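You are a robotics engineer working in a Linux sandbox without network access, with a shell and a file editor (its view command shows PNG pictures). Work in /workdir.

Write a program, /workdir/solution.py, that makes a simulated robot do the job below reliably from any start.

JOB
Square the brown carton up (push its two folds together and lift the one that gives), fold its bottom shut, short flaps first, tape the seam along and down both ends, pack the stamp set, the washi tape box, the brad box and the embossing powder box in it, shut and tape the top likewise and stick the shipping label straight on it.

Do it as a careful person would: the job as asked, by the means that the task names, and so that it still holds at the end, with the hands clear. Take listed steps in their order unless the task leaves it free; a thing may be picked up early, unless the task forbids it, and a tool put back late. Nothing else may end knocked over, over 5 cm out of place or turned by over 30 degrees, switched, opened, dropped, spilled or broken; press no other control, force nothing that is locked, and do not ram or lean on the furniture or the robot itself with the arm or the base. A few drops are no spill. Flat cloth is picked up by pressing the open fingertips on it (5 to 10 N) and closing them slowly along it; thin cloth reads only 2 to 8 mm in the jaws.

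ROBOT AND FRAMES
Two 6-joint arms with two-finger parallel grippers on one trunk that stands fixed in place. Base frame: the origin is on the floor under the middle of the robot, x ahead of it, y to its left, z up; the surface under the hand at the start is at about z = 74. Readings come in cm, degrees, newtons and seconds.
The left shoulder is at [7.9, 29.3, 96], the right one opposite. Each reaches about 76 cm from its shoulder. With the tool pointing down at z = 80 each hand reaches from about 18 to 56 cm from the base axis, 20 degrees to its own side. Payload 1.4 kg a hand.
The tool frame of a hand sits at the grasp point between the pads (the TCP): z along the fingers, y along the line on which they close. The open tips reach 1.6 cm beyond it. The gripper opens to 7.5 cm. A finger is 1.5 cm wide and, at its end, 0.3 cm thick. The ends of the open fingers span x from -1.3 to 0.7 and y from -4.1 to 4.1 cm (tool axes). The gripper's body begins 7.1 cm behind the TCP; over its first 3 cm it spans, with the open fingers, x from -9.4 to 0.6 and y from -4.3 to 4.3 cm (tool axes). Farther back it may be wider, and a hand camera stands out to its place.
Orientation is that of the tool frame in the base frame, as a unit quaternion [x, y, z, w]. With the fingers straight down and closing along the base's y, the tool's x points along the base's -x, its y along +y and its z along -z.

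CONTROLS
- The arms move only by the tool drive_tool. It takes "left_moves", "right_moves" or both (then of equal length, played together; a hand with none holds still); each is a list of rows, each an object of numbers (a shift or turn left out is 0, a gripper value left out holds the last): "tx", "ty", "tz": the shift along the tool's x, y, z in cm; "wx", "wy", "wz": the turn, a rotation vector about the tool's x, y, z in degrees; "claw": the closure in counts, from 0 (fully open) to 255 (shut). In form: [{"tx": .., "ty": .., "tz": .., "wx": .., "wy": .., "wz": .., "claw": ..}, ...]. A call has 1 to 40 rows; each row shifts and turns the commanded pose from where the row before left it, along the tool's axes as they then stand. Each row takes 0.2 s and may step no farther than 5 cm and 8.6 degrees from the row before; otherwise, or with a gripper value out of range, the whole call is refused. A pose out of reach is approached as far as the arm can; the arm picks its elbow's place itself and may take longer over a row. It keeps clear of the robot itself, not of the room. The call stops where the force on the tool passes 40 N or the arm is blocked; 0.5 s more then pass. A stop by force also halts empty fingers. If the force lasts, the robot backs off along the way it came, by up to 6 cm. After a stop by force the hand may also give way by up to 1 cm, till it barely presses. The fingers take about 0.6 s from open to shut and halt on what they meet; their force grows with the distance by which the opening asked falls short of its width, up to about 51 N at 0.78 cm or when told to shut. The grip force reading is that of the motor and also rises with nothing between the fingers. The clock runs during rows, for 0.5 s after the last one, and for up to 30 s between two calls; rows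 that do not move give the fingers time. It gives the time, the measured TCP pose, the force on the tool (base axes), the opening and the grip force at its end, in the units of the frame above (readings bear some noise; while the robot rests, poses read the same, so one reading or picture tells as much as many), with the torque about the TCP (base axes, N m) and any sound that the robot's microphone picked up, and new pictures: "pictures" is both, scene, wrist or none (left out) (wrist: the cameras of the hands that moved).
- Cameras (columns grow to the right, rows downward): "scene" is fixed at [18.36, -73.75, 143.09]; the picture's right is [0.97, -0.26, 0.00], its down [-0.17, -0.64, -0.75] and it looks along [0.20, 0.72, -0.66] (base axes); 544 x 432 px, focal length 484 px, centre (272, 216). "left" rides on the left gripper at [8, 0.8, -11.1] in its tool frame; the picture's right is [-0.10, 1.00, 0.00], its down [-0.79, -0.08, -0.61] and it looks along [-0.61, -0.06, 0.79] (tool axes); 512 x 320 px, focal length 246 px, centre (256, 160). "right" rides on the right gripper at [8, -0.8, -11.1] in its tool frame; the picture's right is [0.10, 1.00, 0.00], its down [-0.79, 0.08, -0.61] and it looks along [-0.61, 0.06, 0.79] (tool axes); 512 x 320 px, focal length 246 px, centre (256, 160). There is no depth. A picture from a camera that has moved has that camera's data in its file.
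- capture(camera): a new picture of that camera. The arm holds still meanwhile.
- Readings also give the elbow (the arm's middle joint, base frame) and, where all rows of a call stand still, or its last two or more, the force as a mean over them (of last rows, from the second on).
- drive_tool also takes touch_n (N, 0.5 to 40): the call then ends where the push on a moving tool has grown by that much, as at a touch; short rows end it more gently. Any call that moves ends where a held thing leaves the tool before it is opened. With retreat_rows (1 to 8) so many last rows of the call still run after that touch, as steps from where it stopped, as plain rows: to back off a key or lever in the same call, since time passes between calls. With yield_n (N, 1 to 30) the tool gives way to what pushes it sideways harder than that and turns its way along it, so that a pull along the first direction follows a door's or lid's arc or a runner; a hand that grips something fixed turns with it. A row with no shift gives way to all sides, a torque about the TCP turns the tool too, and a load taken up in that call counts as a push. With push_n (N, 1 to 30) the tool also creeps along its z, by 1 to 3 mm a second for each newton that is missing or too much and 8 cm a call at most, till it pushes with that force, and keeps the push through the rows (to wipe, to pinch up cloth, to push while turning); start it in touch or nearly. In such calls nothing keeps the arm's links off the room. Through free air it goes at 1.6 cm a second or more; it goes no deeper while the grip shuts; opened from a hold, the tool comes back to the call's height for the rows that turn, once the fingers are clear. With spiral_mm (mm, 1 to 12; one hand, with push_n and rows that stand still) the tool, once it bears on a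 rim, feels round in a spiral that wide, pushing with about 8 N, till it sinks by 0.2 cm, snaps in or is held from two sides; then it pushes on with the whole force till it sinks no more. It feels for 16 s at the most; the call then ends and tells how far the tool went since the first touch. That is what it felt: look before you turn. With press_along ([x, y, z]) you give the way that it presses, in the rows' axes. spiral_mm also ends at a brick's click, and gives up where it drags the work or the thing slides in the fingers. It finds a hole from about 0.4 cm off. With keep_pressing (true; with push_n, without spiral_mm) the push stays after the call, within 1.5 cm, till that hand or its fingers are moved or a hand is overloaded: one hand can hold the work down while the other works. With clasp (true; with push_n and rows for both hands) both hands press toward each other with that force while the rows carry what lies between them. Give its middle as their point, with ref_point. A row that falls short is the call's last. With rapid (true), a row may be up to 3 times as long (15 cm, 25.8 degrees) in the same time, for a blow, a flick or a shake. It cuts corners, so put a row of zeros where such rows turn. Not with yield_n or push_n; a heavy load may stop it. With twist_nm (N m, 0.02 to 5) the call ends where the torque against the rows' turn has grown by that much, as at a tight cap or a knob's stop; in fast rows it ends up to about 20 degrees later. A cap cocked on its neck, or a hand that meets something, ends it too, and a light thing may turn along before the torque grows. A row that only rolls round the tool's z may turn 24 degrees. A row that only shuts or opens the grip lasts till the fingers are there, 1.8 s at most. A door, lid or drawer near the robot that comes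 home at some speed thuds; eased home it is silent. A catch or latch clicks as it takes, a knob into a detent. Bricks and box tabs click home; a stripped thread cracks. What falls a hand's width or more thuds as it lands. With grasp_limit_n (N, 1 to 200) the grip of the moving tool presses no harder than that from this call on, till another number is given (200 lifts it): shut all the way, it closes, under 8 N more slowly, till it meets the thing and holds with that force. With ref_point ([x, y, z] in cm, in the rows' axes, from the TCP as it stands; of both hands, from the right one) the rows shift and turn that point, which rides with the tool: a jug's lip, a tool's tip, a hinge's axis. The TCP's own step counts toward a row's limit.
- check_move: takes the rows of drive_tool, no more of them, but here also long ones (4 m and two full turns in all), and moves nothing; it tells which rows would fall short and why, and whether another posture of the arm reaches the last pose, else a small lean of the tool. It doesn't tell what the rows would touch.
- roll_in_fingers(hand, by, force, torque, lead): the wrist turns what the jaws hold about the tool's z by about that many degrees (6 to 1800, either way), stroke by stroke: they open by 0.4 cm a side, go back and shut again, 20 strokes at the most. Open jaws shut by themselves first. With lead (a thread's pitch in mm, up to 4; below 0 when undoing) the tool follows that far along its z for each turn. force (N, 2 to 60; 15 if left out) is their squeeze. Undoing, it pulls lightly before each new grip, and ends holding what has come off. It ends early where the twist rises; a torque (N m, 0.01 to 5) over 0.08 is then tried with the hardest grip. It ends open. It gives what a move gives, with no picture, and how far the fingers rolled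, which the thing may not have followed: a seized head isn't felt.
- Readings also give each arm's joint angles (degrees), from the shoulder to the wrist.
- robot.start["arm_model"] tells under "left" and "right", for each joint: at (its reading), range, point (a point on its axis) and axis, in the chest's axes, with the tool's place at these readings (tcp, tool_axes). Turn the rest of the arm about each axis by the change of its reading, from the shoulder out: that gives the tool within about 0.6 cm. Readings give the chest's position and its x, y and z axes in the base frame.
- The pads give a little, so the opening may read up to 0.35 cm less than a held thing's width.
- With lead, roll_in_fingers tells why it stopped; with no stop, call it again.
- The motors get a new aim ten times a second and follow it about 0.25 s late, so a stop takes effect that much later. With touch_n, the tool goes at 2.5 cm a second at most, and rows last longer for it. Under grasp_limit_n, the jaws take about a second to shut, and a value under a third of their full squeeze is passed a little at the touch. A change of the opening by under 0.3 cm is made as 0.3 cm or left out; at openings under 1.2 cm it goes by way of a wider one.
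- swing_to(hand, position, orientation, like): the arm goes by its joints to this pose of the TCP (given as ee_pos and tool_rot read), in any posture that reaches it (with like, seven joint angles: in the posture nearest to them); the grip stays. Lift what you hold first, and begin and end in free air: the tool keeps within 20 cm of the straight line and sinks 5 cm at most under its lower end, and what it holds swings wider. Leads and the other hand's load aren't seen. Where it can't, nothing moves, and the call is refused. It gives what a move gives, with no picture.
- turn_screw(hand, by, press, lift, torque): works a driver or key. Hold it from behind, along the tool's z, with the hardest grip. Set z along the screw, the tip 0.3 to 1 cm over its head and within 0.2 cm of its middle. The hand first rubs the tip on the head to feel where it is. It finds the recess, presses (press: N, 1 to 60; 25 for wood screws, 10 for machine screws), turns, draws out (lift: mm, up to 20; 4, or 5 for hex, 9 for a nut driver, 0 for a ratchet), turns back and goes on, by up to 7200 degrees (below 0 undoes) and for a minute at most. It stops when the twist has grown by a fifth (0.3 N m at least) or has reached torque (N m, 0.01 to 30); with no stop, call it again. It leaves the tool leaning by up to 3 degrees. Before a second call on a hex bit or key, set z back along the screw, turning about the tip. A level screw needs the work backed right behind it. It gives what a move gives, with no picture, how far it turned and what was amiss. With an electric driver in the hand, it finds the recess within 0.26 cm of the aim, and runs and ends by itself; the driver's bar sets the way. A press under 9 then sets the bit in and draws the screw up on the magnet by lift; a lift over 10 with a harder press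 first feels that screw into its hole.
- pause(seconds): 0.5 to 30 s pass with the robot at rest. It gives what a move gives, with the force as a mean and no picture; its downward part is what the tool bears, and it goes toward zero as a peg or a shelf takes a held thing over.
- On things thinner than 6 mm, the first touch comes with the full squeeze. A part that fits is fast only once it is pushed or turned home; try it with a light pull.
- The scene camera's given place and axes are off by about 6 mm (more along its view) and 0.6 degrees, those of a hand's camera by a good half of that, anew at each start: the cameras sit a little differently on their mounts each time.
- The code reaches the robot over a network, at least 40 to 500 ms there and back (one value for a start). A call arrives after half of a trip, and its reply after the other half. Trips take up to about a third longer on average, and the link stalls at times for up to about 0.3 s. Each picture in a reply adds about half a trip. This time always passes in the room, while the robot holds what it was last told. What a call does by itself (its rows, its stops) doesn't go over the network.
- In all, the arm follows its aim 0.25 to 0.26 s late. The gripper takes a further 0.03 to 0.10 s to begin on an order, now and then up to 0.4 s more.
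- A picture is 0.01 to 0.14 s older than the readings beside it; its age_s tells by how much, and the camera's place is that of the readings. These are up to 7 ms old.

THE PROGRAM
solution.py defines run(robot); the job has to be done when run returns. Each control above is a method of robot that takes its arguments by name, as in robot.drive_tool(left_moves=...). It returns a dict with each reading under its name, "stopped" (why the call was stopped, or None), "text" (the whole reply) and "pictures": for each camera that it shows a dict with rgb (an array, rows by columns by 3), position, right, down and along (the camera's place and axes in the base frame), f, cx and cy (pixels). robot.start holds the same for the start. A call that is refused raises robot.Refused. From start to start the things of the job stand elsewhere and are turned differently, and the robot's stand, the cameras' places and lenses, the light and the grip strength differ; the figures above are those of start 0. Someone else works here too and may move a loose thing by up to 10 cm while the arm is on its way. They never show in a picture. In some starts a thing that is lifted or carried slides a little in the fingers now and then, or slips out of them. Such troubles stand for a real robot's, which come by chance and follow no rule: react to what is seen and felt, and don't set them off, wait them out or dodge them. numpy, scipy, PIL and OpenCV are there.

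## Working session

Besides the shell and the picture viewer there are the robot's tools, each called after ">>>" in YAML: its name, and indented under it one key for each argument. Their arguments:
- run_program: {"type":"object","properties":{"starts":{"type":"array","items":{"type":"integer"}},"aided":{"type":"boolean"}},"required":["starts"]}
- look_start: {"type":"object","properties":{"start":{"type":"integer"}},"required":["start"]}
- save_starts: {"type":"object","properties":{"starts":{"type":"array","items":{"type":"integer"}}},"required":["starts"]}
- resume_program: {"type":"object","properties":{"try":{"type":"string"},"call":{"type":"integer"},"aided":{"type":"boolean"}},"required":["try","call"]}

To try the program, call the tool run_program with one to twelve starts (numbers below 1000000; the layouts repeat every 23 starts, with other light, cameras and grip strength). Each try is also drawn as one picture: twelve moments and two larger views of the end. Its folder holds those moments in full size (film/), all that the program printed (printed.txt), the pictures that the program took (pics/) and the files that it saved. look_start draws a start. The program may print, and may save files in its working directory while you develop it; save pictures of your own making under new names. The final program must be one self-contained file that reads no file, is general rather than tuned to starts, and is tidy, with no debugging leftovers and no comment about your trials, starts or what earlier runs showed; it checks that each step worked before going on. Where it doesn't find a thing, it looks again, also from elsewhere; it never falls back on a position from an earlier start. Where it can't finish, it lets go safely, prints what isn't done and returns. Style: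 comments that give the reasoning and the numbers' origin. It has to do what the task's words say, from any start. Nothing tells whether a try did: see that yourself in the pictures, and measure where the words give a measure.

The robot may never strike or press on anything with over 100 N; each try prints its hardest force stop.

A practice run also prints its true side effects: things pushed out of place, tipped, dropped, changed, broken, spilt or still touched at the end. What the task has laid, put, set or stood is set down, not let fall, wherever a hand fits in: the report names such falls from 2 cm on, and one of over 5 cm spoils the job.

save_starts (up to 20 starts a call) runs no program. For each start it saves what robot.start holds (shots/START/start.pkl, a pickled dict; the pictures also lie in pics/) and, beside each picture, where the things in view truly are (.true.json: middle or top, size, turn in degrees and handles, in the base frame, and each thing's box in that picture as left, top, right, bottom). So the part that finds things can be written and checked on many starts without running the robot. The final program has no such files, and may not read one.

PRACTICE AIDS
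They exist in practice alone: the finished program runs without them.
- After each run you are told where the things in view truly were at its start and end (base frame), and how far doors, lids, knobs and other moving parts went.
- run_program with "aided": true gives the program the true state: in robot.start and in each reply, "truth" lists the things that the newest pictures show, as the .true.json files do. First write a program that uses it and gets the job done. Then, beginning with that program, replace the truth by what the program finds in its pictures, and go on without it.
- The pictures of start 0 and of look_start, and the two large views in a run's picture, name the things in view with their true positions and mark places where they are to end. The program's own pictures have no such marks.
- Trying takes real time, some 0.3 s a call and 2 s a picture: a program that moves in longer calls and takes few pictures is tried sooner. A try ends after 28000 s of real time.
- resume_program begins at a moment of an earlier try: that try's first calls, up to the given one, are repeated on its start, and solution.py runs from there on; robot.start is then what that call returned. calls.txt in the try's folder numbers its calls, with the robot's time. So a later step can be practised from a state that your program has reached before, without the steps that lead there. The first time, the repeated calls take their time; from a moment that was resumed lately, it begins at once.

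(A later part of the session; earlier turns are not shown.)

```bash
cd /workdir && cat src/b_arm.py src/i_job.py exp/common.py
```

```text
# ---------------------------------------------------------------------- arms

TIP = V(-0.3, 0, 1.6)  # the middle of the shut fingertips, in tool axes
STIFFNESS = V(80, 80, 80, 10, 10, 10)  # N m per radian: joint deflection against the force read
FLEX = V(0, 0.08, 0.05, 0.75, 1, 1)  # degrees per N m that the readings miss: pictures against readings
FRICTION = V(0.22, 0.55, 0.5, 0.4, 0.5, 0.4)  # degrees by which each joint rests short of its aim
MOST_AHEAD = 10.2  # cm; a tool that stands about 12 cm off its command counts as blocked
# The finger's outline as the hand cameras show it: z, the x of its slanted edge, its thickness.
FINGER = ((1.6, -1.3, 0.3), (0, -1.9, 0.5), (-1.5, -3.0, 0.9), (-3, -4.5, 1.5), (-4.3, -6.7, 2.1),
          (-5.3, -9.4, 2.3), (-6.7, -9.4, 2.3))


# The robot's own stand: its platform, its post and the two arm bases.
STAND = [Box((-4, 0, 80), np.eye(3), (40, 88, 12)), Box((-3, 0, 125), np.eye(3), (14, 14, 80)),
         Box((6, 30, 91), np.eye(3), (13, 12, 12)), Box((6, -30, 91), np.eye(3), (13, 12, 12))]


@functools.lru_cache(maxsize=None)
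def hand_shape(width):
    """The hand as balls (x, y, z, radius) in tool axes: fingers, rail, motor, camera."""
    balls = []
    for z, back, thick in FINGER:
        for x in np.linspace(0.6, back, 2 + int(-back / 1.6)):
            balls += [(x, s * (width / 2 + y), z, 0) for s in (1, -1) for y in (0, thick)]
    balls += [(x, y, -8, 0.9) for x in (-8.5, -6.5, -4.4, -2.3, -0.3) for y in (-3.4, -1.2, 1.2, 3.4)]
    balls += [(-TIP_OFF, 0, z, 3.1) for z in (-10.5, -13, -15.5, -18)]
    balls += [(x, 0, -11.7, 0.9) for x in (0.5, 2.5, 4.5, 6.5)] + [(8.8, 0, -11.9, 2.2)]
    return np.array(balls)


NOTHING = np.zeros((0, 4))
TIP_BALLS = 28  # the first so many of them are the last 3 cm of the fingers


def clearance(balls, boxes):
    if not len(boxes):
        return 99.0
    R, centre, size = (np.array([getattr(box, k) for box in boxes]) for k in ("R", "centre", "size"))
    d = np.abs((balls[:, :3] - centre[:, None]) @ R) - size[:, None] / 2
    outside = np.maximum(d, 0)
    deepest = np.maximum(np.maximum(d[..., 0], d[..., 1]), d[..., 2])
    return (np.sqrt(np.einsum("ijk,ijk->ij", outside, outside)) + np.minimum(deepest, 0) - balls[:, 3]).min()


def separation(a, b):
    return (cdist(a[:, :3], b[:, :3]) - a[:, 3:] - b[:, 3]).min()


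class Aim:
    """What a hand is to do: bring its point `at` to p, with axes R, and exert `push` there."""

    def __init__(self, p, R, at=TIP, push=O):
        self.p, self.R, self.at, self.push = np.asarray(p, float), R, at, push

    def pose(self):
        return self.p - self.R @ self.at, self.R

    def moved(self, shift=O, push=O):
        return Aim(self.p + shift, self.R, self.at, push)

    def toward(self, other, share):
        p = self.p + self.R @ (other.at - self.at)
        R = self.R @ turn(share * rotvec(self.R.T @ other.R))
        return Aim(p + share * (other.p - p), R, other.at, self.push + share * (other.push - self.push))


class Arm:
    """One arm: its calibration, its readings, and the command that it holds."""

    def __init__(self, side, reading):
        self.side, self.sign = side, 1 if side == "left" else -1
        self.error = np.zeros(18)  # joint zeros, base turn and shift, camera turn and shift
        self.load = None  # (weight, centre of mass in tool axes) of what it carries
        self.cargo = NOTHING  # the same thing as balls in tool axes
        self.aim, self.adrift = Aim(O, DOWN), False
        self.read(reading)
        self.rest()

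    def read(self, reading):
        self.reading = np.array(reading[self.side + "_joint angles"])[[0, 1, 3, 4, 5, 6]]
        self.width = reading[self.side + "_grip_width"]
        self.q = self.reading + FLEX * sum(self.torques(self.reading, self.aim))

    def rest(self):
        """After a stop the robot takes the hand's place as its command, and a loaded hand then sinks below that."""
        self.aim = Aim(*self.pose(), at=O)
        self.sent, self.lead = self.command(self.q, self.aim), np.zeros(6)

    def torques(self, q, aim):
        """The joint torques from the arm's own weight, and from the load and the aim's push."""
        points, axes, p, R = chain(self.sign, q + self.error[:6])

        def torque(place, force):
            return np.cross(axes, (place - points) / 100) @ force

        links = torque((points[2] + 2.5 * points[3]) / 3.5, -14 * Z) * (np.arange(6) < 3)
        outside = torque(p + R @ aim.at, -aim.push)
        if self.load:
            outside += torque(p + R @ self.load[1], -self.load[0] * Z)
        return links + torque(p + R @ V(-3.5, 0, -12), -8 * Z), outside

    def command(self, q, aim):
        """The motors bear the arm's own weight, but yield to anything more."""
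        own, outside = self.torques(q, aim)
        ahead = -FLEX * (own + outside) - np.degrees(outside / STIFFNESS)
        if aim.push.any():
            ahead *= min(1, MOST_AHEAD / norm(forward(self.sign, q + ahead)[0] - forward(self.sign, q)[0]))
        return q + ahead

    def to_world(self, p, R=None, error=None):
        error = self.error if error is None else error
        B, s = turn(error[6:9]), shoulder(self.sign)
        p = s + (p - s) @ B.T + error[9:12]
        return p if R is None else (p, B @ R)

    def pose(self, q=None, error=None):
        """Where the tool truly is at these joint readings."""
        error = self.error if error is None else error
        return self.to_world(*forward(self.sign, (self.q if q is None else q) + error[:6]), error)

    def point(self):
        """Where the aim's point has got to."""
        p, R = self.pose()
        return p + R @ self.aim.at

    def joints(self, aim):
        """The joint angles at which the tool is at the aim, and how many cm of reach are left."""
        B, s = turn(self.error[6:9]), shoulder(self.sign)
        p, R = aim.pose()
        q, spare = inverse(self.sign, s + B.T @ (p - s - self.error[9:12]), B.T @ R)
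        return q - self.error[:6], spare

    def margin(self, aim):
        """Degrees left to the nearest joint limit; a cm of reach counts as 8 of them."""
        q, spare = self.joints(aim)
        both = np.array([q, self.command(q, aim) if self.load or aim.push.any() else q])
        return min((both - Q_LOW).min(), (Q_HIGH - both).min(), 8 * (spare - 0.4), 2 * (both[:, 2].min() - 25))

    def push(self):
        """The force that the aim's point exerts, from how far the joints are held off their command."""
        points, axes, p, R = chain(self.sign, self.q + self.error[:6])
        torque = np.radians(self.sent - self.lead - self.reading) * STIFFNESS + self.torques(self.q, self.aim.moved())[1]
        weight = 1 / (FRICTION * STIFFNESS)
        J = np.cross(axes, (p + R @ self.aim.at - points) / 100)
        return np.linalg.lstsq(J * weight[:, None], torque * weight, rcond=None)[0]

    def balls(self, q=None, width=None, true=True, cargo=None):
        """The hand, its cargo and the links as balls, where they truly are or where they are read."""
        q = (self.q if q is None else q) + true * self.error[:6]
        points, axes, p, R = chain(self.sign, q)
        hand = np.vstack([hand_shape(round(self.width if width is None else width, 1)),
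                          self.cargo if cargo is None else cargo])
        # The forearm runs above the elbow's axis; the sizes are those that check_move keeps clear.
        share, along = np.linspace(0, 1, 7)[:, None], Rz(-self.sign * q[0]) @ Ry(q[1] + q[2] - 90)
        elbow = points[2] + FORE_UP * along[:, 2]
        links = np.vstack([elbow + 3 * along[:, 0], points[1] + share[3:] * (points[2] - points[1]),
                           elbow + share * (points[3] - elbow), (points[3] + points[4]) / 2,
                           points[4] + np.outer((5, 7.5), self.sign * axes[4])])
        centres = np.vstack([p + hand[:, :3] @ R.T, links])
        return np.c_[self.to_world(centres) if true else centres, np.r_[hand[:, 3], 8.3, [4.1] * 11, [3.7] * 3]]


class Body:
    """Both arms, moved through drive_tool."""

    ROW = (4.0, 7.2)  # cm and degrees a row in free air, inside drive_tool's limits

    def __init__(self, robot):
        self.robot, self.heard = robot, []
        self.left, self.right = self.arms = [Arm(side, robot.start) for side in SIDES]

    def other(self, arm):
        return self.right if arm is self.left else self.left

    def read(self, reply):
        for arm in self.arms:
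            arm.read(reply)
        for line in reply["text"].splitlines():
            if line.startswith("heard:"):
                self.heard += [sound.strip() for sound in line[len("heard:"):].split(",")]

    def pause(self, seconds):
        self.read(self.robot.pause(seconds=seconds))

    def send(self, commands, claws=None, **options):
        """Play lists of joint commands, leading each joint by its friction."""
        poses = {}
        for arm, qs in commands.items():
            poses[arm] = [forward(arm.sign, arm.sent)]
            for q in np.clip(qs, Q_LOW + 1, Q_HIGH - 1):
                arm.lead = np.clip(arm.lead + q - (arm.sent - arm.lead), -FRICTION, FRICTION)
                arm.sent = q + arm.lead
                poses[arm].append(forward(arm.sign, arm.sent))
        self.play(poses, claws, **options)

    def play(self, poses, claws=None, **options):
        rows = {arm: [] for arm in poses}
        for k in range(1, len(next(iter(poses.values())))):
            steps = {arm: (P[k - 1][1].T @ (P[k][0] - P[k - 1][0]), rotvec(P[k - 1][1].T @ P[k][1]))
                     for arm, P in poses.items()}
            n = max(math.ceil(max(norm(t) / 4.95, norm(w) / 8.55, 0.5)) for t, w in steps.values())
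            for arm, (t, w) in steps.items():
                for i in range(n):
                    step = [*turn(-w * i / n) @ t / n, *w / n]
                    rows[arm].append(dict(zip(("tx", "ty", "tz", "wx", "wy", "wz"), map(float, step))))
        for arm, width in (claws or {}).items():
            rows[arm][0]["claw"] = round(255 * (1 - min(max(width, 0), 7.5) / 7.5))
        for k in range(0, len(next(iter(rows.values()))), 40):
            reply = self.robot.drive_tool(**{a.side + "_moves": r[k:k + 40] for a, r in rows.items()}, **options)
            self.read(reply)
            short = re.search(r"row (\d+):[^)]*short by", reply["text"])
            if reply["stopped"] or short:
                for arm in rows:
                    arm.rest()
                    arm.adrift = True
                    if not reply["stopped"]:  # only a stop resets the command; else it stays about at that row
                        p, R = poses[arm][0]
                        for row in rows[arm][:k + int(short[1])]:
                            step = V(*row.values())
                            p, R = p + R @ step[:3], R @ turn(step[3:6])
                        arm.sent = inverse(arm.sign, p, R)[0]
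                raise Stopped(reply["stopped"] or "a pose is out of reach")

    def realign(self, arm):
        """Rows count from the command, so once that is in doubt it is given anew as a whole pose."""
        p, R = forward(arm.sign, arm.sent)
        with contextlib.suppress(self.robot.Refused):
            self.read(self.robot.swing_to(hand=arm.side, position=p.tolist(),
                                          orientation=Rotation.from_matrix(R).as_quat().tolist()))
            arm.adrift = False

    def move(self, paths, step=2.0, swing=6.0, claws=None, **options):
        """Straight from aim to aim, at so many cm and degrees a row; paths maps arms to aims."""
        paths = {arm: p if isinstance(p, list) else [p] for arm, p in paths.items()}
        commands = {arm: [] for arm in paths}
        for k in range(len(next(iter(paths.values())))):
            n = 1
            for arm, path in paths.items():
                a, b = arm.aim.toward(path[k], 0), path[k]
                n = max(n, norm(b.p - a.p) / step, norm(rotvec(a.R.T @ b.R)) / swing, norm(b.push - a.push) / 1.5)
            n = math.ceil(n)
            for arm, path in paths.items():
                aims = [arm.aim.toward(path[k], (i + 1) / n) for i in range(n)]
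                commands[arm] += [arm.command(arm.joints(a)[0], a) for a in aims]
                arm.aim = path[k]
        self.send(commands, claws, **options)

    def room(self, qs, boxes, widths=None):
        """The least gap between the arms in qs, at those readings, and the boxes, the stand and each other.

        The robot guards itself by its readings, while real contact goes by the true places: both count.
        """
        shapes = [{arm: arm.balls(qs.get(arm), (widths or {}).get(arm), true) for arm in self.arms}
                  for true in (True, False)]
        return min(*(separation(*both.values()) for both in shapes),
                   *(clearance(shapes[0][arm], boxes) for arm in qs),
                   *(clearance(both[arm], STAND) for both in shapes for arm in qs))

    def way(self, start, goal, boxes, widths):
        """Joint waypoints for the arms in goal, round the boxes: a road map, checked as it is used."""
        arms, rng = list(goal), np.random.default_rng(0)
        levers = np.tile(V(45, 45, 40, 28, 22, 16), len(arms)) * np.pi / 180  # cm a degree, at the most

        def split(q):
            return dict(zip(arms, q.reshape(-1, 6)))

        def room(q):
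            return self.room(split(q), boxes, widths)

        def free(a, b):
            n = math.ceil(norm((b - a) * levers) / 2.5) + 1
            return all(room(a + (b - a) * k) > need for k in rng.permutation(np.arange(1, n)) / n)

        nodes = [np.concatenate([qs[arm] for arm in arms]) for qs in (start, goal)]
        need = min(2.5, room(nodes[0]) - 0.4, room(nodes[1]) - 0.4)
        if free(*nodes):
            return [goal]
        if len(arms) > 1:
            return None
        checked = {}
        for spread in (10, 18, 28, 40):
            for _ in range(60):
                q = nodes[0] + (nodes[1] - nodes[0]) * np.clip(rng.uniform(-0.4, 1.4), 0, 1)
                q = np.clip(q + spread * rng.normal(size=6), Q_LOW + 12, Q_HIGH - 12)
                if q[2] > 35 and abs(q[0]) < 95 and room(q) > 3:
                    nodes.append(q)
            cost = cdist(nodes * levers, nodes * levers) + 8
            for (i, j), ok in checked.items():
                cost[i, j] = cost[j, i] = cost[i, j] * ok
            for _ in range(80):
                before = dijkstra(cost, indices=1, return_predecessors=True)[1]
                route = [0]
                while route[-1] >= 0 and route[-1] != 1:
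                    route.append(before[route[-1]])
                if route[-1] < 0:
                    break
                for i, j in zip(route, route[1:]):
                    if (i, j) not in checked:
                        checked[i, j] = free(nodes[i], nodes[j])
                    if not checked[i, j]:
                        cost[i, j] = cost[j, i] = 0
                        break
                else:
                    return [split(nodes[i]) for i in route[1:]]
        return None

    def travel(self, aims, boxes, claws=None, pace=1.0):
        """Through free air to the aims: both arms at once where the way is straight, else in turn."""
        start = {arm: arm.q for arm in aims}
        goal = {arm: np.clip(arm.joints(aim)[0], Q_LOW + 1, Q_HIGH - 1) for arm, aim in aims.items()}
        widths = {arm: max(arm.width, width) for arm, width in (claws or {}).items()}
        waypoints = self.way(start, goal, boxes, widths)
        if waypoints is None:
            if len(aims) == 1:
                raise NoWay("no free way for the %s arm" % next(iter(aims)).side)
            for arm in sorted(aims, key=lambda a: -self.room({a: goal[a]}, [])):
                self.travel({arm: aims[arm]}, boxes, {a: w for a, w in (claws or {}).items() if a is arm}, pace)
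            return
        commands = {arm: [] for arm in aims}
        for a, b in zip([start] + waypoints, waypoints):
            n = 0
            for arm in aims:
                P = [forward(arm.sign, a[arm] + (b[arm] - a[arm]) * k / 12) for k in range(13)]
                n = max(n, *(max(norm(p - o) / self.ROW[0], norm(rotvec(Q.T @ R)) / self.ROW[1])
                             for (o, Q), (p, R) in zip(P, P[1:])))
            n = math.ceil(12 * n / pace + 0.01)
            for arm in aims:  # one row of rest at each waypoint keeps the arm from cutting the corner
                commands[arm] += [arm.command(a[arm] + (b[arm] - a[arm]) * min(1, (k + 1) / n), aims[arm])
                                  for k in range(n + 1)]
        for arm, aim in aims.items():
            arm.aim = aim
        self.send(commands, claws)
        for arm in aims:
            if arm.adrift or norm(arm.pose()[0] - arm.pose(goal[arm])[0]) > 2.5:
                self.realign(arm)

    def grip(self, claws, **options):
        self.play({arm: [forward(arm.sign, arm.sent)] * 2 for arm in claws}, claws, **options)

    def land(self, aims, steps=6):
        """Sink from 1 cm over the aims, each hand till it is held up; gives how high over its aim that was.

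        Along their length the fingers are stiff, so 3 mm decide between pressing hard and not touching.
        """
        ups = dict.fromkeys(aims, 1.0)
        for _ in range(steps):
            sinking = {arm: up - 0.35 for arm, up in ups.items() if arm.point()[2] < arm.aim.p[2] + 0.35}
            if sinking:
                ups.update(sinking)
                self.move({arm: aims[arm].moved(up * Z) for arm, up in ups.items()})
        return {arm: arm.point()[2] - aim.p[2] for arm, aim in aims.items()}

    def settle(self, *arms, within=0.2):
        """Work off what friction has left between the aims and the readings, in free air."""
        for _ in range(3):
            poses = {}
            for arm in arms:
                if norm(arm.point() - arm.aim.p) > within:
                    q = arm.joints(arm.aim)[0]
                    miss, before = q - arm.q, forward(arm.sign, arm.sent)
                    back = (miss * arm.lead < 0) & (np.abs(miss) > 0.2)
                    arm.lead = np.clip(np.where(back, np.sign(miss) * FRICTION, arm.lead + miss), -2.5, 2.5)
                    arm.sent = arm.command(q, arm.aim) + arm.lead
                    poses[arm] = [before, forward(arm.sign, arm.sent)]
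            if not poses:
                return
            self.play(poses)




# --------------------------------------------------------------------- the job


class Job(PackWork):
    def rate_flaps(self, carton):
        if carton.flaps[0, ::2].max() >= 30:
            return self.plan_longs(carton)[1]
        rating = self.rate_deep(carton)
        for plan in [self.plan_shorts] * int(carton.flaps[0, 1::2].min() < 35) + [self.plan_longs]:
            rating = min(rating, plan(carton)[1]) if rating > 0 else rating
        return rating

    def measure_flaps(self):
        """The angles of the upper flaps: the long ones, and the short ones unless those hide them."""
        views, flaps = self.know_carton(), self.carton.flaps[0]
        for k in (0, 2, 1, 3):
            if k % 2 == 0 or flaps[::2].max() < 30:
                flaps[k] = flap_angle(self.carton, views, k)
        self.note("flaps", flaps)
        return flaps[::2], flaps[1::2]

    def shut(self, deepest):
        """Fold the upper end's flaps, the short ones first. Unless these rest at 83 degrees, the long ones jam on them."""
        if self.measure_flaps()[0].min() > 40:
            return
        self.bring(self.rate_flaps, (15, 25, 5), V(41, -14))
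        longs, shorts = self.measure_flaps()
        if longs.max() < 30:
            if shorts.min() < 35:
                self.fold_pair(self.plan_shorts(self.carton))
                if self.measure_flaps()[1].min() < 30:
                    raise Trouble("a short flap has not been folded")
            self.bend_shorts(deepest, 20)
            if self.measure_flaps()[1].min() < 72:
                raise Trouble("a short flap springs back too far")
        self.fold_pair(self.plan_longs(self.carton))
        if self.measure_flaps()[0].min() < 30:
            raise Trouble("a long flap has not been folded")

    def turn_over(self):
        """Name the other end the one in hand; upend() then brings it up."""
        self.carton.R = self.carton.R @ Ry(180)
        self.carton.flaps = self.carton.flaps[::-1, [2, 1, 0, 3]]

    def open_wide(self):
        self.bring(lambda carton: min(self.rate_packing(carton), self.plan_shorts(carton, 40)[1]), (15, 5, 25), V(40, -20))
        self.spread_shorts()
        if self.measure_flaps()[1].max() > -12:
            raise Trouble("the short flaps do not stay spread")

    def retry(self, step, times=6):
        """Run a step, which begins by seeing how things stand, again if it goes wrong."""
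        last = None
        for attempt in range(times):
            try:
                if last:
                    self.recover()
                if isinstance(last, NoRoom):
                    self.make_room()
                return step()
            except (Trouble, self.robot.Refused) as trouble:
                if attempt == times - 1:
                    raise
                print("Trying again:", trouble)
                last = trouble

    def steps(self):
        # At the top the short flaps cannot be bent as deep: the boxes lie under them.
        return [("find the things", self.survey),
                ("lay the tape gun ready", self.stage_gun),
                ("square the carton", self.square_up),
                ("stand it bottom up", self.upend),
                ("fold the bottom shut", functools.partial(self.shut, 155)),
                ("tape the bottom", self.tape),
                ("take the top in hand", self.turn_over),
                ("stand it top up", self.upend),
                ("spread the top flaps", self.open_wide),
                *[("pack the " + name, functools.partial(self.pack, self.things[name])) for name in GOODS],
                ("slide the boxes together", self.close_up),
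                ("fold the top shut", functools.partial(self.shut, 142)),
                ("tape the top", self.tape),
                ("put the tape gun back", self.restore_gun),
                ("stick the label on", self.stick_label),
                ("draw the hands back", self.recover)]


def run(robot):
    job = Job(robot)
    steps = job.steps()
    for k, (_, step) in enumerate(steps):
        try:
            job.retry(step)
        except Exception as error:  # whatever it was, nothing may be left hanging in a hand
            print("Giving up:", error)
            print("Not done:", "; ".join(name for name, _ in steps[k:-1]))
            with contextlib.suppress(Trouble, robot.Refused):
                job.retry(job.recover, 3)
            return
    print("The carton is packed, taped and labelled.")

def fmt(a):
    if isinstance(a,Carton): return 'C(%.1f,%.1f,%.1f s%.0f)'%(*a.p[:2],heading(a.R),a.shear)
    if isinstance(a,Thing): return a.name[:5]
    if isinstance(a,(float,np.floating)): return '%.2g'%a if abs(a)<1 else '%.1f'%a
    if isinstance(a,np.ndarray): return '['+' '.join('%.1f'%x for x in a.ravel())+']'
    if isinstance(a,(tuple,list)): return '('+' '.join(map(fmt,a))+')'
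    return str(a)
def truth_line(b):
    T=b.robot.truth
    if 'brown carton left wall' not in T or 'brown carton right wall' not in T: return ''
    l,r=[V(*T['brown carton %s wall'%s]['centre']) for s in SIDES]; y=(l-r)*np.sign((l-r)[1]); m=(l+r)/2
    A=lambda n:'%.0f'%T['brown carton '+n]['now'] if 'brown carton '+n in T else '?'
    return 'true(%.1f,%.1f,%.1f,%.1f) s%s'%(*m,np.degrees(np.arctan2(-y[0],y[1])),A('right wall'))+''.join(' %s:'%e[0]+'/'.join(A('%s %s flap'%(w,e)) for w in ('left','right','front','back')) for e in ('bottom','top'))
class Dev(Job):
    def recover(s):
        if MARKS[s.done]=='end': return Job.recover(s)
        s.fails=getattr(s,'fails',0)+1; builtins.print('recover in',MARKS[s.done],'#',s.robot.n)
        if s.fails>FAILS: raise RuntimeError('too many failures')
        Job.recover(s)
    def note(s,tag,*a):
        extra=''
        if tag in ('lift','up','over','carried','shorts','flat') and FILM: snap(s,'scene','left')
        if tag in QUIET: return
        if tag in ('roll','press') and ROLLS: snap(s,*ROLLS); extra=truth_line(s)
        if tag=='pair' and PAIR: snap(s,'scene'); extra=truth_line(s)
        if tag in ('watch','shear','lift','up','over','carried','shorts','flat'): extra=truth_line(s)
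        if tag=='gun':
            t=s.robot.truth.get('red tape gun'); T=s.robot.truth
            if t and 'brown carton left wall' in T and 'brown carton right wall' in T:
                G=s.right.pose()[1]@s.hold.T; hx=unit(V(*t['centre'])-V(*t['handles'][0])); rl=V(*t['centre'])+G@ROLLER+14.15*(hx@G[:,2])*G[:,2]
                l,r=[V(*T['brown carton %s wall'%k]['centre']) for k in SIDES]; y=unit((l-r)*np.sign((l-r)[1])); c=s.carton
                extra='lateral error %.2f'%((rl-(l+r)/2)@np.cross(y,Z)-(s.right.point()-c.p)@c.R[:,0])
        if tag=='flaps': extra=truth_line(s)
        if tag in ('peeled','hanging','laid'): snap(s,'scene','left','right')
        print('#%d'%s.robot.n,tag,*map(fmt,a),extra)
MARKS='seen staged square up shut1 taped1 flip over spread stamp washi brad embos closed shut2 taped2 restored labelled end'.split()
TIMES=6; FAILS=7; FILM=False; PAIR=False; ROLLS=(); QUIET=('pair',)
def begin(spy):
    b=Dev(spy); b.done=0; return b
def steps(b,last=None,first=None):
    if first: b.done=MARKS.index(first)
    for name,(_,step) in list(zip(MARKS,b.steps()))[b.done:]:
        t=time.time(); c=time.process_time(); b.retry(step,TIMES); b.done+=1; print('   real %.0f s cpu %.0f'%(time.time()-t,time.process_time()-c),end=' '); b.robot.mark(name,b)
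        if name==last: break
```

```bash
cd /workdir && cat src/e_bench.py
```

```text
# --------------------------------------------------------------- the workplace

CAMERA, CAMERA_RAY = V(8, 0, -11.1), unit(V(-0.37, 0, 0.976))  # the ray passes clear of the shut fingers
SPOTS = np.array([(x, y, TABLE + 2) for x in range(22, 72, 4) for y in range(-58, 30, 4)], float)  # the hands' reach
# How far each part of the calibration may be off, from the robot's description.
ARM_SPREAD = V(1, 1.5, 1.5, 4, 2, 2, 1, 1.5, 0.5, 2, 0.5, 0.7, 0.2, 0.2, 0.2, 0.2, 0.2, 0.1)
SCENE_SPREAD = V(0.5, 0.5, 0.5, 0.8, 0.8, 0.8)


def in_view(aim, points):
    """Which points a hand's camera would show, well inside the picture and beside the shut fingers."""
    p, R = aim.pose()
    d = ((points - p) @ R - CAMERA) @ frame(V(-0.61, 0, 0.79), Y)
    u, v = 246 * d[:, :2].T / np.maximum(d[:, 2], 1)
    return (np.abs(u) < 230) & (-140 < v) & (v < 90) & (np.abs(u) > 48 + 0.8 * v) & (d[:, 2] < 62)


def showing(views, points, count):
    """So many of the views, those that have the most of the points in them."""
    return sorted(views, key=lambda view: -view.sees(view.project(points)).sum())[:count]


class SceneCamera:
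    side = "scene"

    def __init__(self):
        self.error = np.zeros(6)


class Bench(Body):
    """The robot together with what it knows of the table and the things on it."""

    def __init__(self, robot):
        super().__init__(robot)
        self.scene, self.things, self.carton = SceneCamera(), make_things(), None
        self.gun, self.label = self.things["tape gun"], self.things["label"]
        self.table = Box((75, 0, TABLE - 5), np.eye(3), (120, 200, 10))
        self.near_edge, self.fixtures = None, []
        self.watched = []  # pictures of the carton taken since it was last touched
        self.doubts = []  # the other shapes in which a step that went wrong may have left it
        self.put_back = None  # how to get rid of what a hand holds
        self.rng = np.random.default_rng(1)
        self.parking = {arm: self.parking_place(arm, robot.start["pictures"]["scene"]["position"]) for arm in self.arms}

    def obstacles(self, *but):
        solids = [thing for thing in (*self.things.values(), self.carton) if thing and thing.p is not None]
        return [self.table] + self.fixtures + [box for thing in solids if thing not in but for box in thing.boxes()]

    def go(self, aims, claws=None, but=(), pace=1.0):
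        """Through free air; an idle other arm that is in the way is parked."""
        try:
            self.travel(aims, self.obstacles(*but), claws, pace)
        except NoWay:
            idle = [arm for arm in self.arms if arm not in aims and not arm.aim.push.any() and not len(arm.cargo)]
            for arm in idle or aims:
                self.travel({arm: self.parking[arm]}, self.obstacles(*but), pace=pace)
            self.travel(aims, self.obstacles(*but), claws, pace)

    def park(self, *arms, claws=None):
        self.go({arm: self.parking[arm] for arm in arms}, claws)

    def parking_place(self, arm, eye):
        """A place beside the table's middle where the arm hides little from the scene camera."""
        rays = np.linspace(eye, SPOTS[SPOTS[:, 1] > -45], 40)

        def hides(aim):
            balls = arm.balls(arm.joints(aim)[0])[-34:]
            return (cdist(rays.reshape(-1, 3), balls[:, :3]) < balls[:, 3] + 1.5).reshape(40, -1).any(0).sum()

        turns = [Rz(arm.sign * angle) for angle in range(15, 130, 15)]
        return min((Aim(shoulder(arm.sign) + R @ V(23, 0, -2), R @ DOWN) for R in turns), key=hides)

    def look(self, *cameras):
        return [View(self.robot.capture(camera=c.side)["pictures"][c.side], c, self.arms) for c in cameras]

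    def viewpoints(self, arm, target, near, far, lean, count, toward=-Z):
        """Reachable free aims from which the hand's camera sees the target, with their joint angles."""
        boxes, found, carton = self.obstacles(), [], self.carton
        aimed_at = [carton] if carton and Box(carton.p, carton.R, (WIDTH, LENGTH, HEIGHT)).distance(target) < 2.5 else []
        blinds = [box for box in self.obstacles(*aimed_at) if box.distance(target) > 2]
        to_ray, other = frame(CAMERA_RAY, X).T, self.other(arm).balls(cargo=NOTHING)
        for _ in range(60 * count):
            ray = unit(toward + lean * np.cross(toward, self.rng.normal(size=3)))
            eye = target - self.rng.uniform(near, far) * ray
            aim = Aim(eye, frame(ray, self.rng.normal(size=3)) @ to_ray, CAMERA)
            if arm.margin(aim) > 8:
                q, line = arm.joints(aim)[0], np.c_[np.linspace(target, eye, 30), np.zeros(30)]
                if self.room({arm: q}, boxes) > 4.5 and min(clearance(line, blinds) - 1, separation(line, other) - 3) > 0:
                    found.append((aim, q))
                    if len(found) == count:
                        break
        return found

    def peer(self, arm, points, near=30, far=48, toward=-Z, lean=0.4):
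        """A picture of as many of the points as can be, from a viewpoint that is quick to reach."""
        choice = self.viewpoints(arm, points.mean(0), near, far, lean, 30, toward)
        if not choice:
            return []
        self.go({arm: max(choice, key=lambda c: 400 * in_view(c[0], points).mean() - norm(c[1] - arm.q))[0]})
        return self.look(arm)

    def scan(self):
        """Pictures that go over the whole table, piece by piece."""
        left = SPOTS
        for _ in range(8):
            choice = [(in_view(aim, left), arm, aim) for spot in self.rng.choice(left, 6) for arm in self.arms
                      if arm.sign * spot[1] > -18 for aim, _ in self.viewpoints(arm, spot, 36, 56, 0.4, 4)]
            if not choice or len(left) < 8:
                return
            seen, arm, aim = max(choice, key=lambda c: c[0].sum())
            self.go({arm: aim})
            yield self.look(arm)
            self.park(arm)
            left = left[~seen]

    # ------------------------------------------------------------ calibration

    def adjust(self, views, within):
        """Fit both arms, the cameras and the things' places to all the pictures at once."""
        things = list(self.things.values())
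        owners = [*self.arms, self.scene]
        sights = [(k, *sight) for k, thing in enumerate(things) for sight in sights_of(thing, views, within)]
        spread = np.r_[ARM_SPREAD, ARM_SPREAD, SCENE_SPREAD]

        def misfits(x):
            errors = dict(zip(owners, np.split(x[:42], [18, 36])))
            eyes = {view: view.pose(errors[view.owner]) for view in views}
            poses = [thing.on_table(y) for thing, y in zip(things, x[42:].reshape(-1, 3))]
            off = [s.misfit(poses[k][0] + points @ poses[k][1].T, eyes[s.view]) for k, s, points in sights]
            return np.concatenate(off + [2 * x[:42] / spread])  # the spokes of a patch err together

        x = np.concatenate([owner.error for owner in owners] + [thing.place() for thing in things])
        x = least_squares(misfits, x, ftol=1e-4, max_nfev=25).x
        for owner, error in zip(owners, np.split(x[:42], [18, 36])):
            owner.error = error
        for thing, y in zip(things, x[42:].reshape(-1, 3)):
            thing.p, thing.R = thing.on_table(y)
        for view in views:
            view.update()
        for arm in self.arms:
            arm.aim = Aim(*arm.pose(), at=O)
        return {owner: sum(agreement([(s, points)], things[k].p, things[k].R) for k, s, points in sights
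                           if s.view.owner is owner) for owner in owners}

    def discover(self, views):
        """A first place for each thing not yet found, from whichever single picture shows it best."""
        for thing in self.things.values():
            if thing.p is None:
                tries = [locate(thing, [view], self.plausible(thing)) for view in views]
                share, x = max(tries, key=lambda t: t[0])
                if share > 0.6 * len(thing.parts):
                    thing.p, thing.R = thing.on_table(x)

    def plausible(self, thing):
        """The test of a spot: within the arms' reach, and not on the gun, whose tape is orange too."""
        def test(spot):
            gun = thing is not self.gun and self.gun.p is not None and self.gun.boxes()
            return 14 < spot[0] < 95 and abs(spot[1]) < 72 and not (gun and clearance(V(*spot, 0)[None], gun) < 2)
        return test

    def survey(self):
        """Find everything, and learn where the hands truly are: their readings are some cm off."""
        # Until the things are found, the table's far part and a layer on all of it count as taken.
        self.fixtures = [Box((80, 0, 85), np.eye(3), (40, 200, 36)), Box((75, 0, 79), np.eye(3), (120, 200, 6))]
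        views = [View(self.robot.start["pictures"][c.side], c, self.arms) for c in (self.scene, *self.arms)]
        self.park(*self.arms, claws=dict.fromkeys(self.arms, 0))
        views += self.look(self.scene)
        for more in itertools.chain([[]], self.scan()):
            views += more
            self.discover(views)
            if all(thing.p is not None for thing in self.things.values()):
                break
        self.park(*self.arms)
        missing = [thing.name for thing in self.things.values() if thing.p is None]
        if missing:
            raise Trouble("cannot see the " + " or the ".join(missing))
        self.adjust(views, 9)
        marks = np.array([thing.p for thing in self.things.values()])
        for arm in self.arms:
            points = [c for c in self.viewpoints(arm, marks[:4].mean(0), 28, 55, 0.55, 200) if in_view(c[0], marks).sum() > 2]
            if arm is self.right:
                points += self.viewpoints(arm, self.gun.p, 30, 45, 0.4, 6)
            chosen = [(None, arm.q)]
            while len(chosen) < 13:  # postures as unlike as can be, the wrist's roll counting less
                chosen.append(max(points, key=lambda a: min(norm((a[1] - q) * V(1, 1, 1, 1, 1.3, 0.5)) for _, q in chosen)))
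            chosen.pop(0)
            while chosen:
                aim, _ = chosen.pop(int(np.argmin([norm(q - arm.q) for _, q in chosen])))
                self.go({arm: aim})
                views += self.look(arm)
            self.park(arm)
        self.adjust(views, 8)
        if min(self.adjust(views, 2.5)[arm] for arm in self.arms) < 15:
            raise Trouble("the hand cameras do not agree on where the things are")
        self.find_near_edge(views)
        self.find_flat_carton(views)
        self.find_leaflet(views)

    def find_flat_carton(self, views):
        """It lies with its bottom flaps toward the robot, somewhere between the arms."""
        flat = Carton(O, Ry(-90), 2).placed((42, -18), 0)
        flat = match_carton(flat, showing(views, flat.balls()[:, :3], 5), 22, 45)[0]
        self.carton, _, share = match_carton(flat, showing(views, flat.balls()[:, :3], 5), 2, 6)
        if share < 0.25:
            self.carton = flat
            self.watch_carton(*self.arms)

    def find_near_edge(self, views):
        """The table's edge is the strongest line across, short of all that stands on it."""
        nearest = min(box.corners()[:, 0].min() for thing in self.things.values() for box in thing.boxes())
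        xs = np.arange(nearest - 12, nearest, 0.2)
        lines = np.array([cut_up(V(x, -40, TABLE), 52 * Y) for x in xs])
        scores = sum(view.along(view.ridges(4), lines)[0].sum(1) for view in showing(views, lines[:, :, 0], 8))
        self.near_edge = xs[np.argmax(scores)] if scores.max() > 30 else nearest - 1

    def find_leaflet(self, views):
        """An A3 sheet leans on a stand behind the carton; if it is not made out, the far part stays taken."""
        foot, across, up = V(62, -18, TABLE), 42 * Y, V(14.6, 0, 26.5)
        a = foot - across / 2
        pieces = np.array(cut_up(a, across) + cut_up(a + up, across) + cut_up(a, up) + cut_up(a + across, up))
        views = showing(views, pieces[:, 0], 6)
        shift, angle, score, count = match_edges(views, [pieces] * len(views), foot, 20, 6)
        self.note("leaflet", foot + shift, angle, score / max(count, 40))
        self.fixtures = self.fixtures[:1]
        if score > 0.25 * max(count, 40):
            self.fixtures = [Box(foot + shift + Rz(angle) @ (share * up + 10 * X), Rz(angle), (21, 43, 3.4))
                             for share in np.linspace(0.06, 0.95, 8)]

    # ------------------------------------------------------------- looking again

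    def update(self, thing, views, radii=(4, 16, 200)):
        """Take the thing's place from the pictures, if they show it."""
        test = self.plausible(thing)
        for radius in radii:
            share, x = locate(thing, views, lambda spot: test(spot) and norm((spot - thing.p)[:2]) < radius + 4)
            if share > 0.55 * len(thing.parts):
                thing.p, thing.R = thing.on_table(x)
                return True
        return False

    def follow_things(self, views):
        """Whatever is no longer where it was may have been moved by some cm."""
        for thing in self.things.values():
            if thing.p is not None and thing is not self.label and not sights_of(thing, views, 1.5):
                if self.update(thing, views, [12]):
                    self.note("followed", thing, thing.place())

    def watch(self, thing, arm):
        """Look at a thing from near by, from more sides if its faces are in shadow, and then all over the table."""
        views = []
        for more in itertools.chain((self.peer(arm, thing.p[None], 24, 38, lean=lean) for lean in (0.4, 0.15, 0.5)), self.scan()):
            views = views[-1:] + more
            if self.update(thing, views + self.look(self.scene)):
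                return
        raise Trouble("cannot find the " + thing.name)

    def confirm(self, thing, arm):
        """A last look with the hand that is about to take it, which also cancels that hand's own error."""
        sights = sights_of(thing, self.look(arm), 2)
        x = fit_pose(sights, thing.on_table, thing.place(), V(1, 1, 4))
        self.note("confirm", thing, x - thing.place(), agreement(sights, *thing.on_table(x)))
        if agreement(sights, *thing.on_table(x)) < 0.25:
            raise Trouble("the %s is not where it was" % thing.name)
        thing.p, thing.R = thing.on_table(x)

    def watch_carton(self, *arms, views=()):
        """Look at the carton with the scene camera and these hands, till its place and its flaps are sure."""
        for attempt in range(4):
            if attempt or not views:
                views = sum((self.peer(arm, self.carton.corners(), 30 + 4 * attempt, 48) for arm in arms), [])
            views = views + self.look(self.scene)
            near = match_carton(self.carton, views, 2, 8)
            wide = max((match_carton(shape, views, 13 + 3 * attempt, 40) for shape in (self.carton, *self.doubts)),
                       key=lambda fit: fit[1])
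            carton, _, share = match_shear(wide if wide[1] > 1.15 * near[1] else near, views)
            self.note("watch", carton, share, carton.flaps[0])
            if share > 0.24 - 0.02 * attempt:
                self.carton, self.doubts, self.watched = carton, [], views
                self.follow_things(views)
                return views
        raise Trouble("cannot make out the carton")

    def know_carton(self):
        """The pictures of the carton as it stands now."""
        return self.watched or self.watch_carton(*self.arms)

    def check_carton(self):
        """A last look from the hands' places before they touch it: someone may have moved it."""
        views = self.look(self.scene, *self.arms)
        near, wide = (match_carton(self.carton, views, *span) for span in ((0.9, 3), (11, 24)))
        self.note("check", near[0], near[2], wide[1] / near[1])
        if wide[2] > 0.2 and wide[1] > 1.35 * near[1]:
            raise Trouble("the carton is not where it was")

    def note(self, *a):
        pass

    # ------------------------------------------------------------------ planning

    def rate(self, arm, aims, boxes, touched=(), width=0):
        """Above 0 if the aims are in reach and clear of the boxes, up to 4 if amply so.

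        Only the fingertips may come near the `touched` boxes.
        """
        margin, gap = min(arm.margin(aim) for aim in aims), 2.0
        if margin < 2:
            return margin - 12
        for aim in aims:
            q = arm.joints(aim)[0]
            balls, guarded = arm.balls(q, width), arm.balls(arm.command(q, aim), width, False)
            gap = min(gap, clearance(balls, boxes) - 0.3, clearance(balls[TIP_BALLS:], touched) * 2,
                      clearance(np.vstack([balls, guarded]), STAND) - 0.6)
            if gap < -1:
                break
        return max(gap, -9) + np.clip(12 * gap, 0, min(margin - 2, 12)) / 6

    def apart(self, aims, widths=None):
        """The gap between the arms at these aims, and at the commands for them, which the robot's guard goes by."""
        places = {arm: arm.joints(aim)[0] for arm, aim in aims.items()}
        commands = {arm: arm.command(places[arm], aim) for arm, aim in aims.items()}
        widths = widths or dict.fromkeys(aims, 0)
        return min(self.room(places, [], widths),
                   separation(*(arm.balls(q, widths[arm], False, NOTHING) for arm, q in commands.items())))

    def seize(self, arm, thing, aim, opening, width):
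        """Grip a thing that is so wide; aim(place) is where the hand goes for it."""
        self.go({arm: backed(aim(thing.place()), 10)}, {arm: opening})
        self.confirm(thing, arm)
        self.move({arm: backed(aim(thing.place()), 3)})
        self.settle(arm)
        self.move({arm: aim(thing.place())}, step=1)
        self.settle(arm)
        self.grip({arm: 0})
        self.note("seize", thing, arm.width, arm.point() - arm.aim.p)
        if not width - 0.7 < arm.width < width + 0.5:
            self.let_go(arm, opening)
            raise Trouble("missed the " + thing.name)

    def let_go(self, arm, opening):
        arm.load, arm.cargo, self.put_back = None, NOTHING, None
        self.grip({arm: opening})
        self.move({arm: backed(arm.aim, 6)})

    def cramped(self, arm):
        return min(clearance(arm.balls(), self.obstacles()), self.room({arm: arm.q}, [])) < 2.5

    def back_off(self, arm):
        """Draw the hand out into free air, by the way that has the most room."""
        def rate(aim):
            rating = self.rate(arm, [aim], self.obstacles(), (), arm.width)
            return min(rating, self.room({arm: arm.joints(aim)[0]}, [])) if rating > -9 else rating

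        for _ in range(3):
            if not self.cramped(arm):
                return
            p, R = arm.pose()
            ways = [back * R[:, 2] + up * Z for back, up in ((-5, 3), (-5, 0), (0, 5), (-2, 2), (-2, 0))]
            ways += [up * Z + 4 * side for up in (2, 0) for side in (arm.sign * Y, X, -X)]
            with contextlib.suppress(Stopped):
                self.move({arm: max((Aim(p + way, R, O) for way in ways), key=rate)}, step=1.2)

    def recover(self):
        """After a step went wrong: hands clear and empty, and nothing about the carton taken for granted."""
        self.watched = []
        for arm in self.arms:
            with contextlib.suppress(Stopped):
                self.move({arm: Aim(*arm.pose(), O)})
        for arm in self.arms:
            self.back_off(arm)
            if arm.adrift:
                self.realign(arm)
        if self.put_back:
            self.put_back()
        self.park(*self.arms)


def backed(aim, by):
    """The aim drawn back along the fingers."""
    return aim.moved(-by * aim.R[:, 2])


@contextlib.contextmanager
def as_if_holding(arm, load, cargo):
    before, (arm.load, arm.cargo) = (arm.load, arm.cargo), (load, cargo)
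    yield
    arm.load, arm.cargo = before


def best(options, rate, enough=3.6):
    """The first option that rates well enough, else the best one; with its rating."""
    found = (None, -math.inf)
    for option in options:
        rating = rate(option)
        if rating > found[1]:
            found = (option, rating)
        if rating >= enough:
            break
    return found
```

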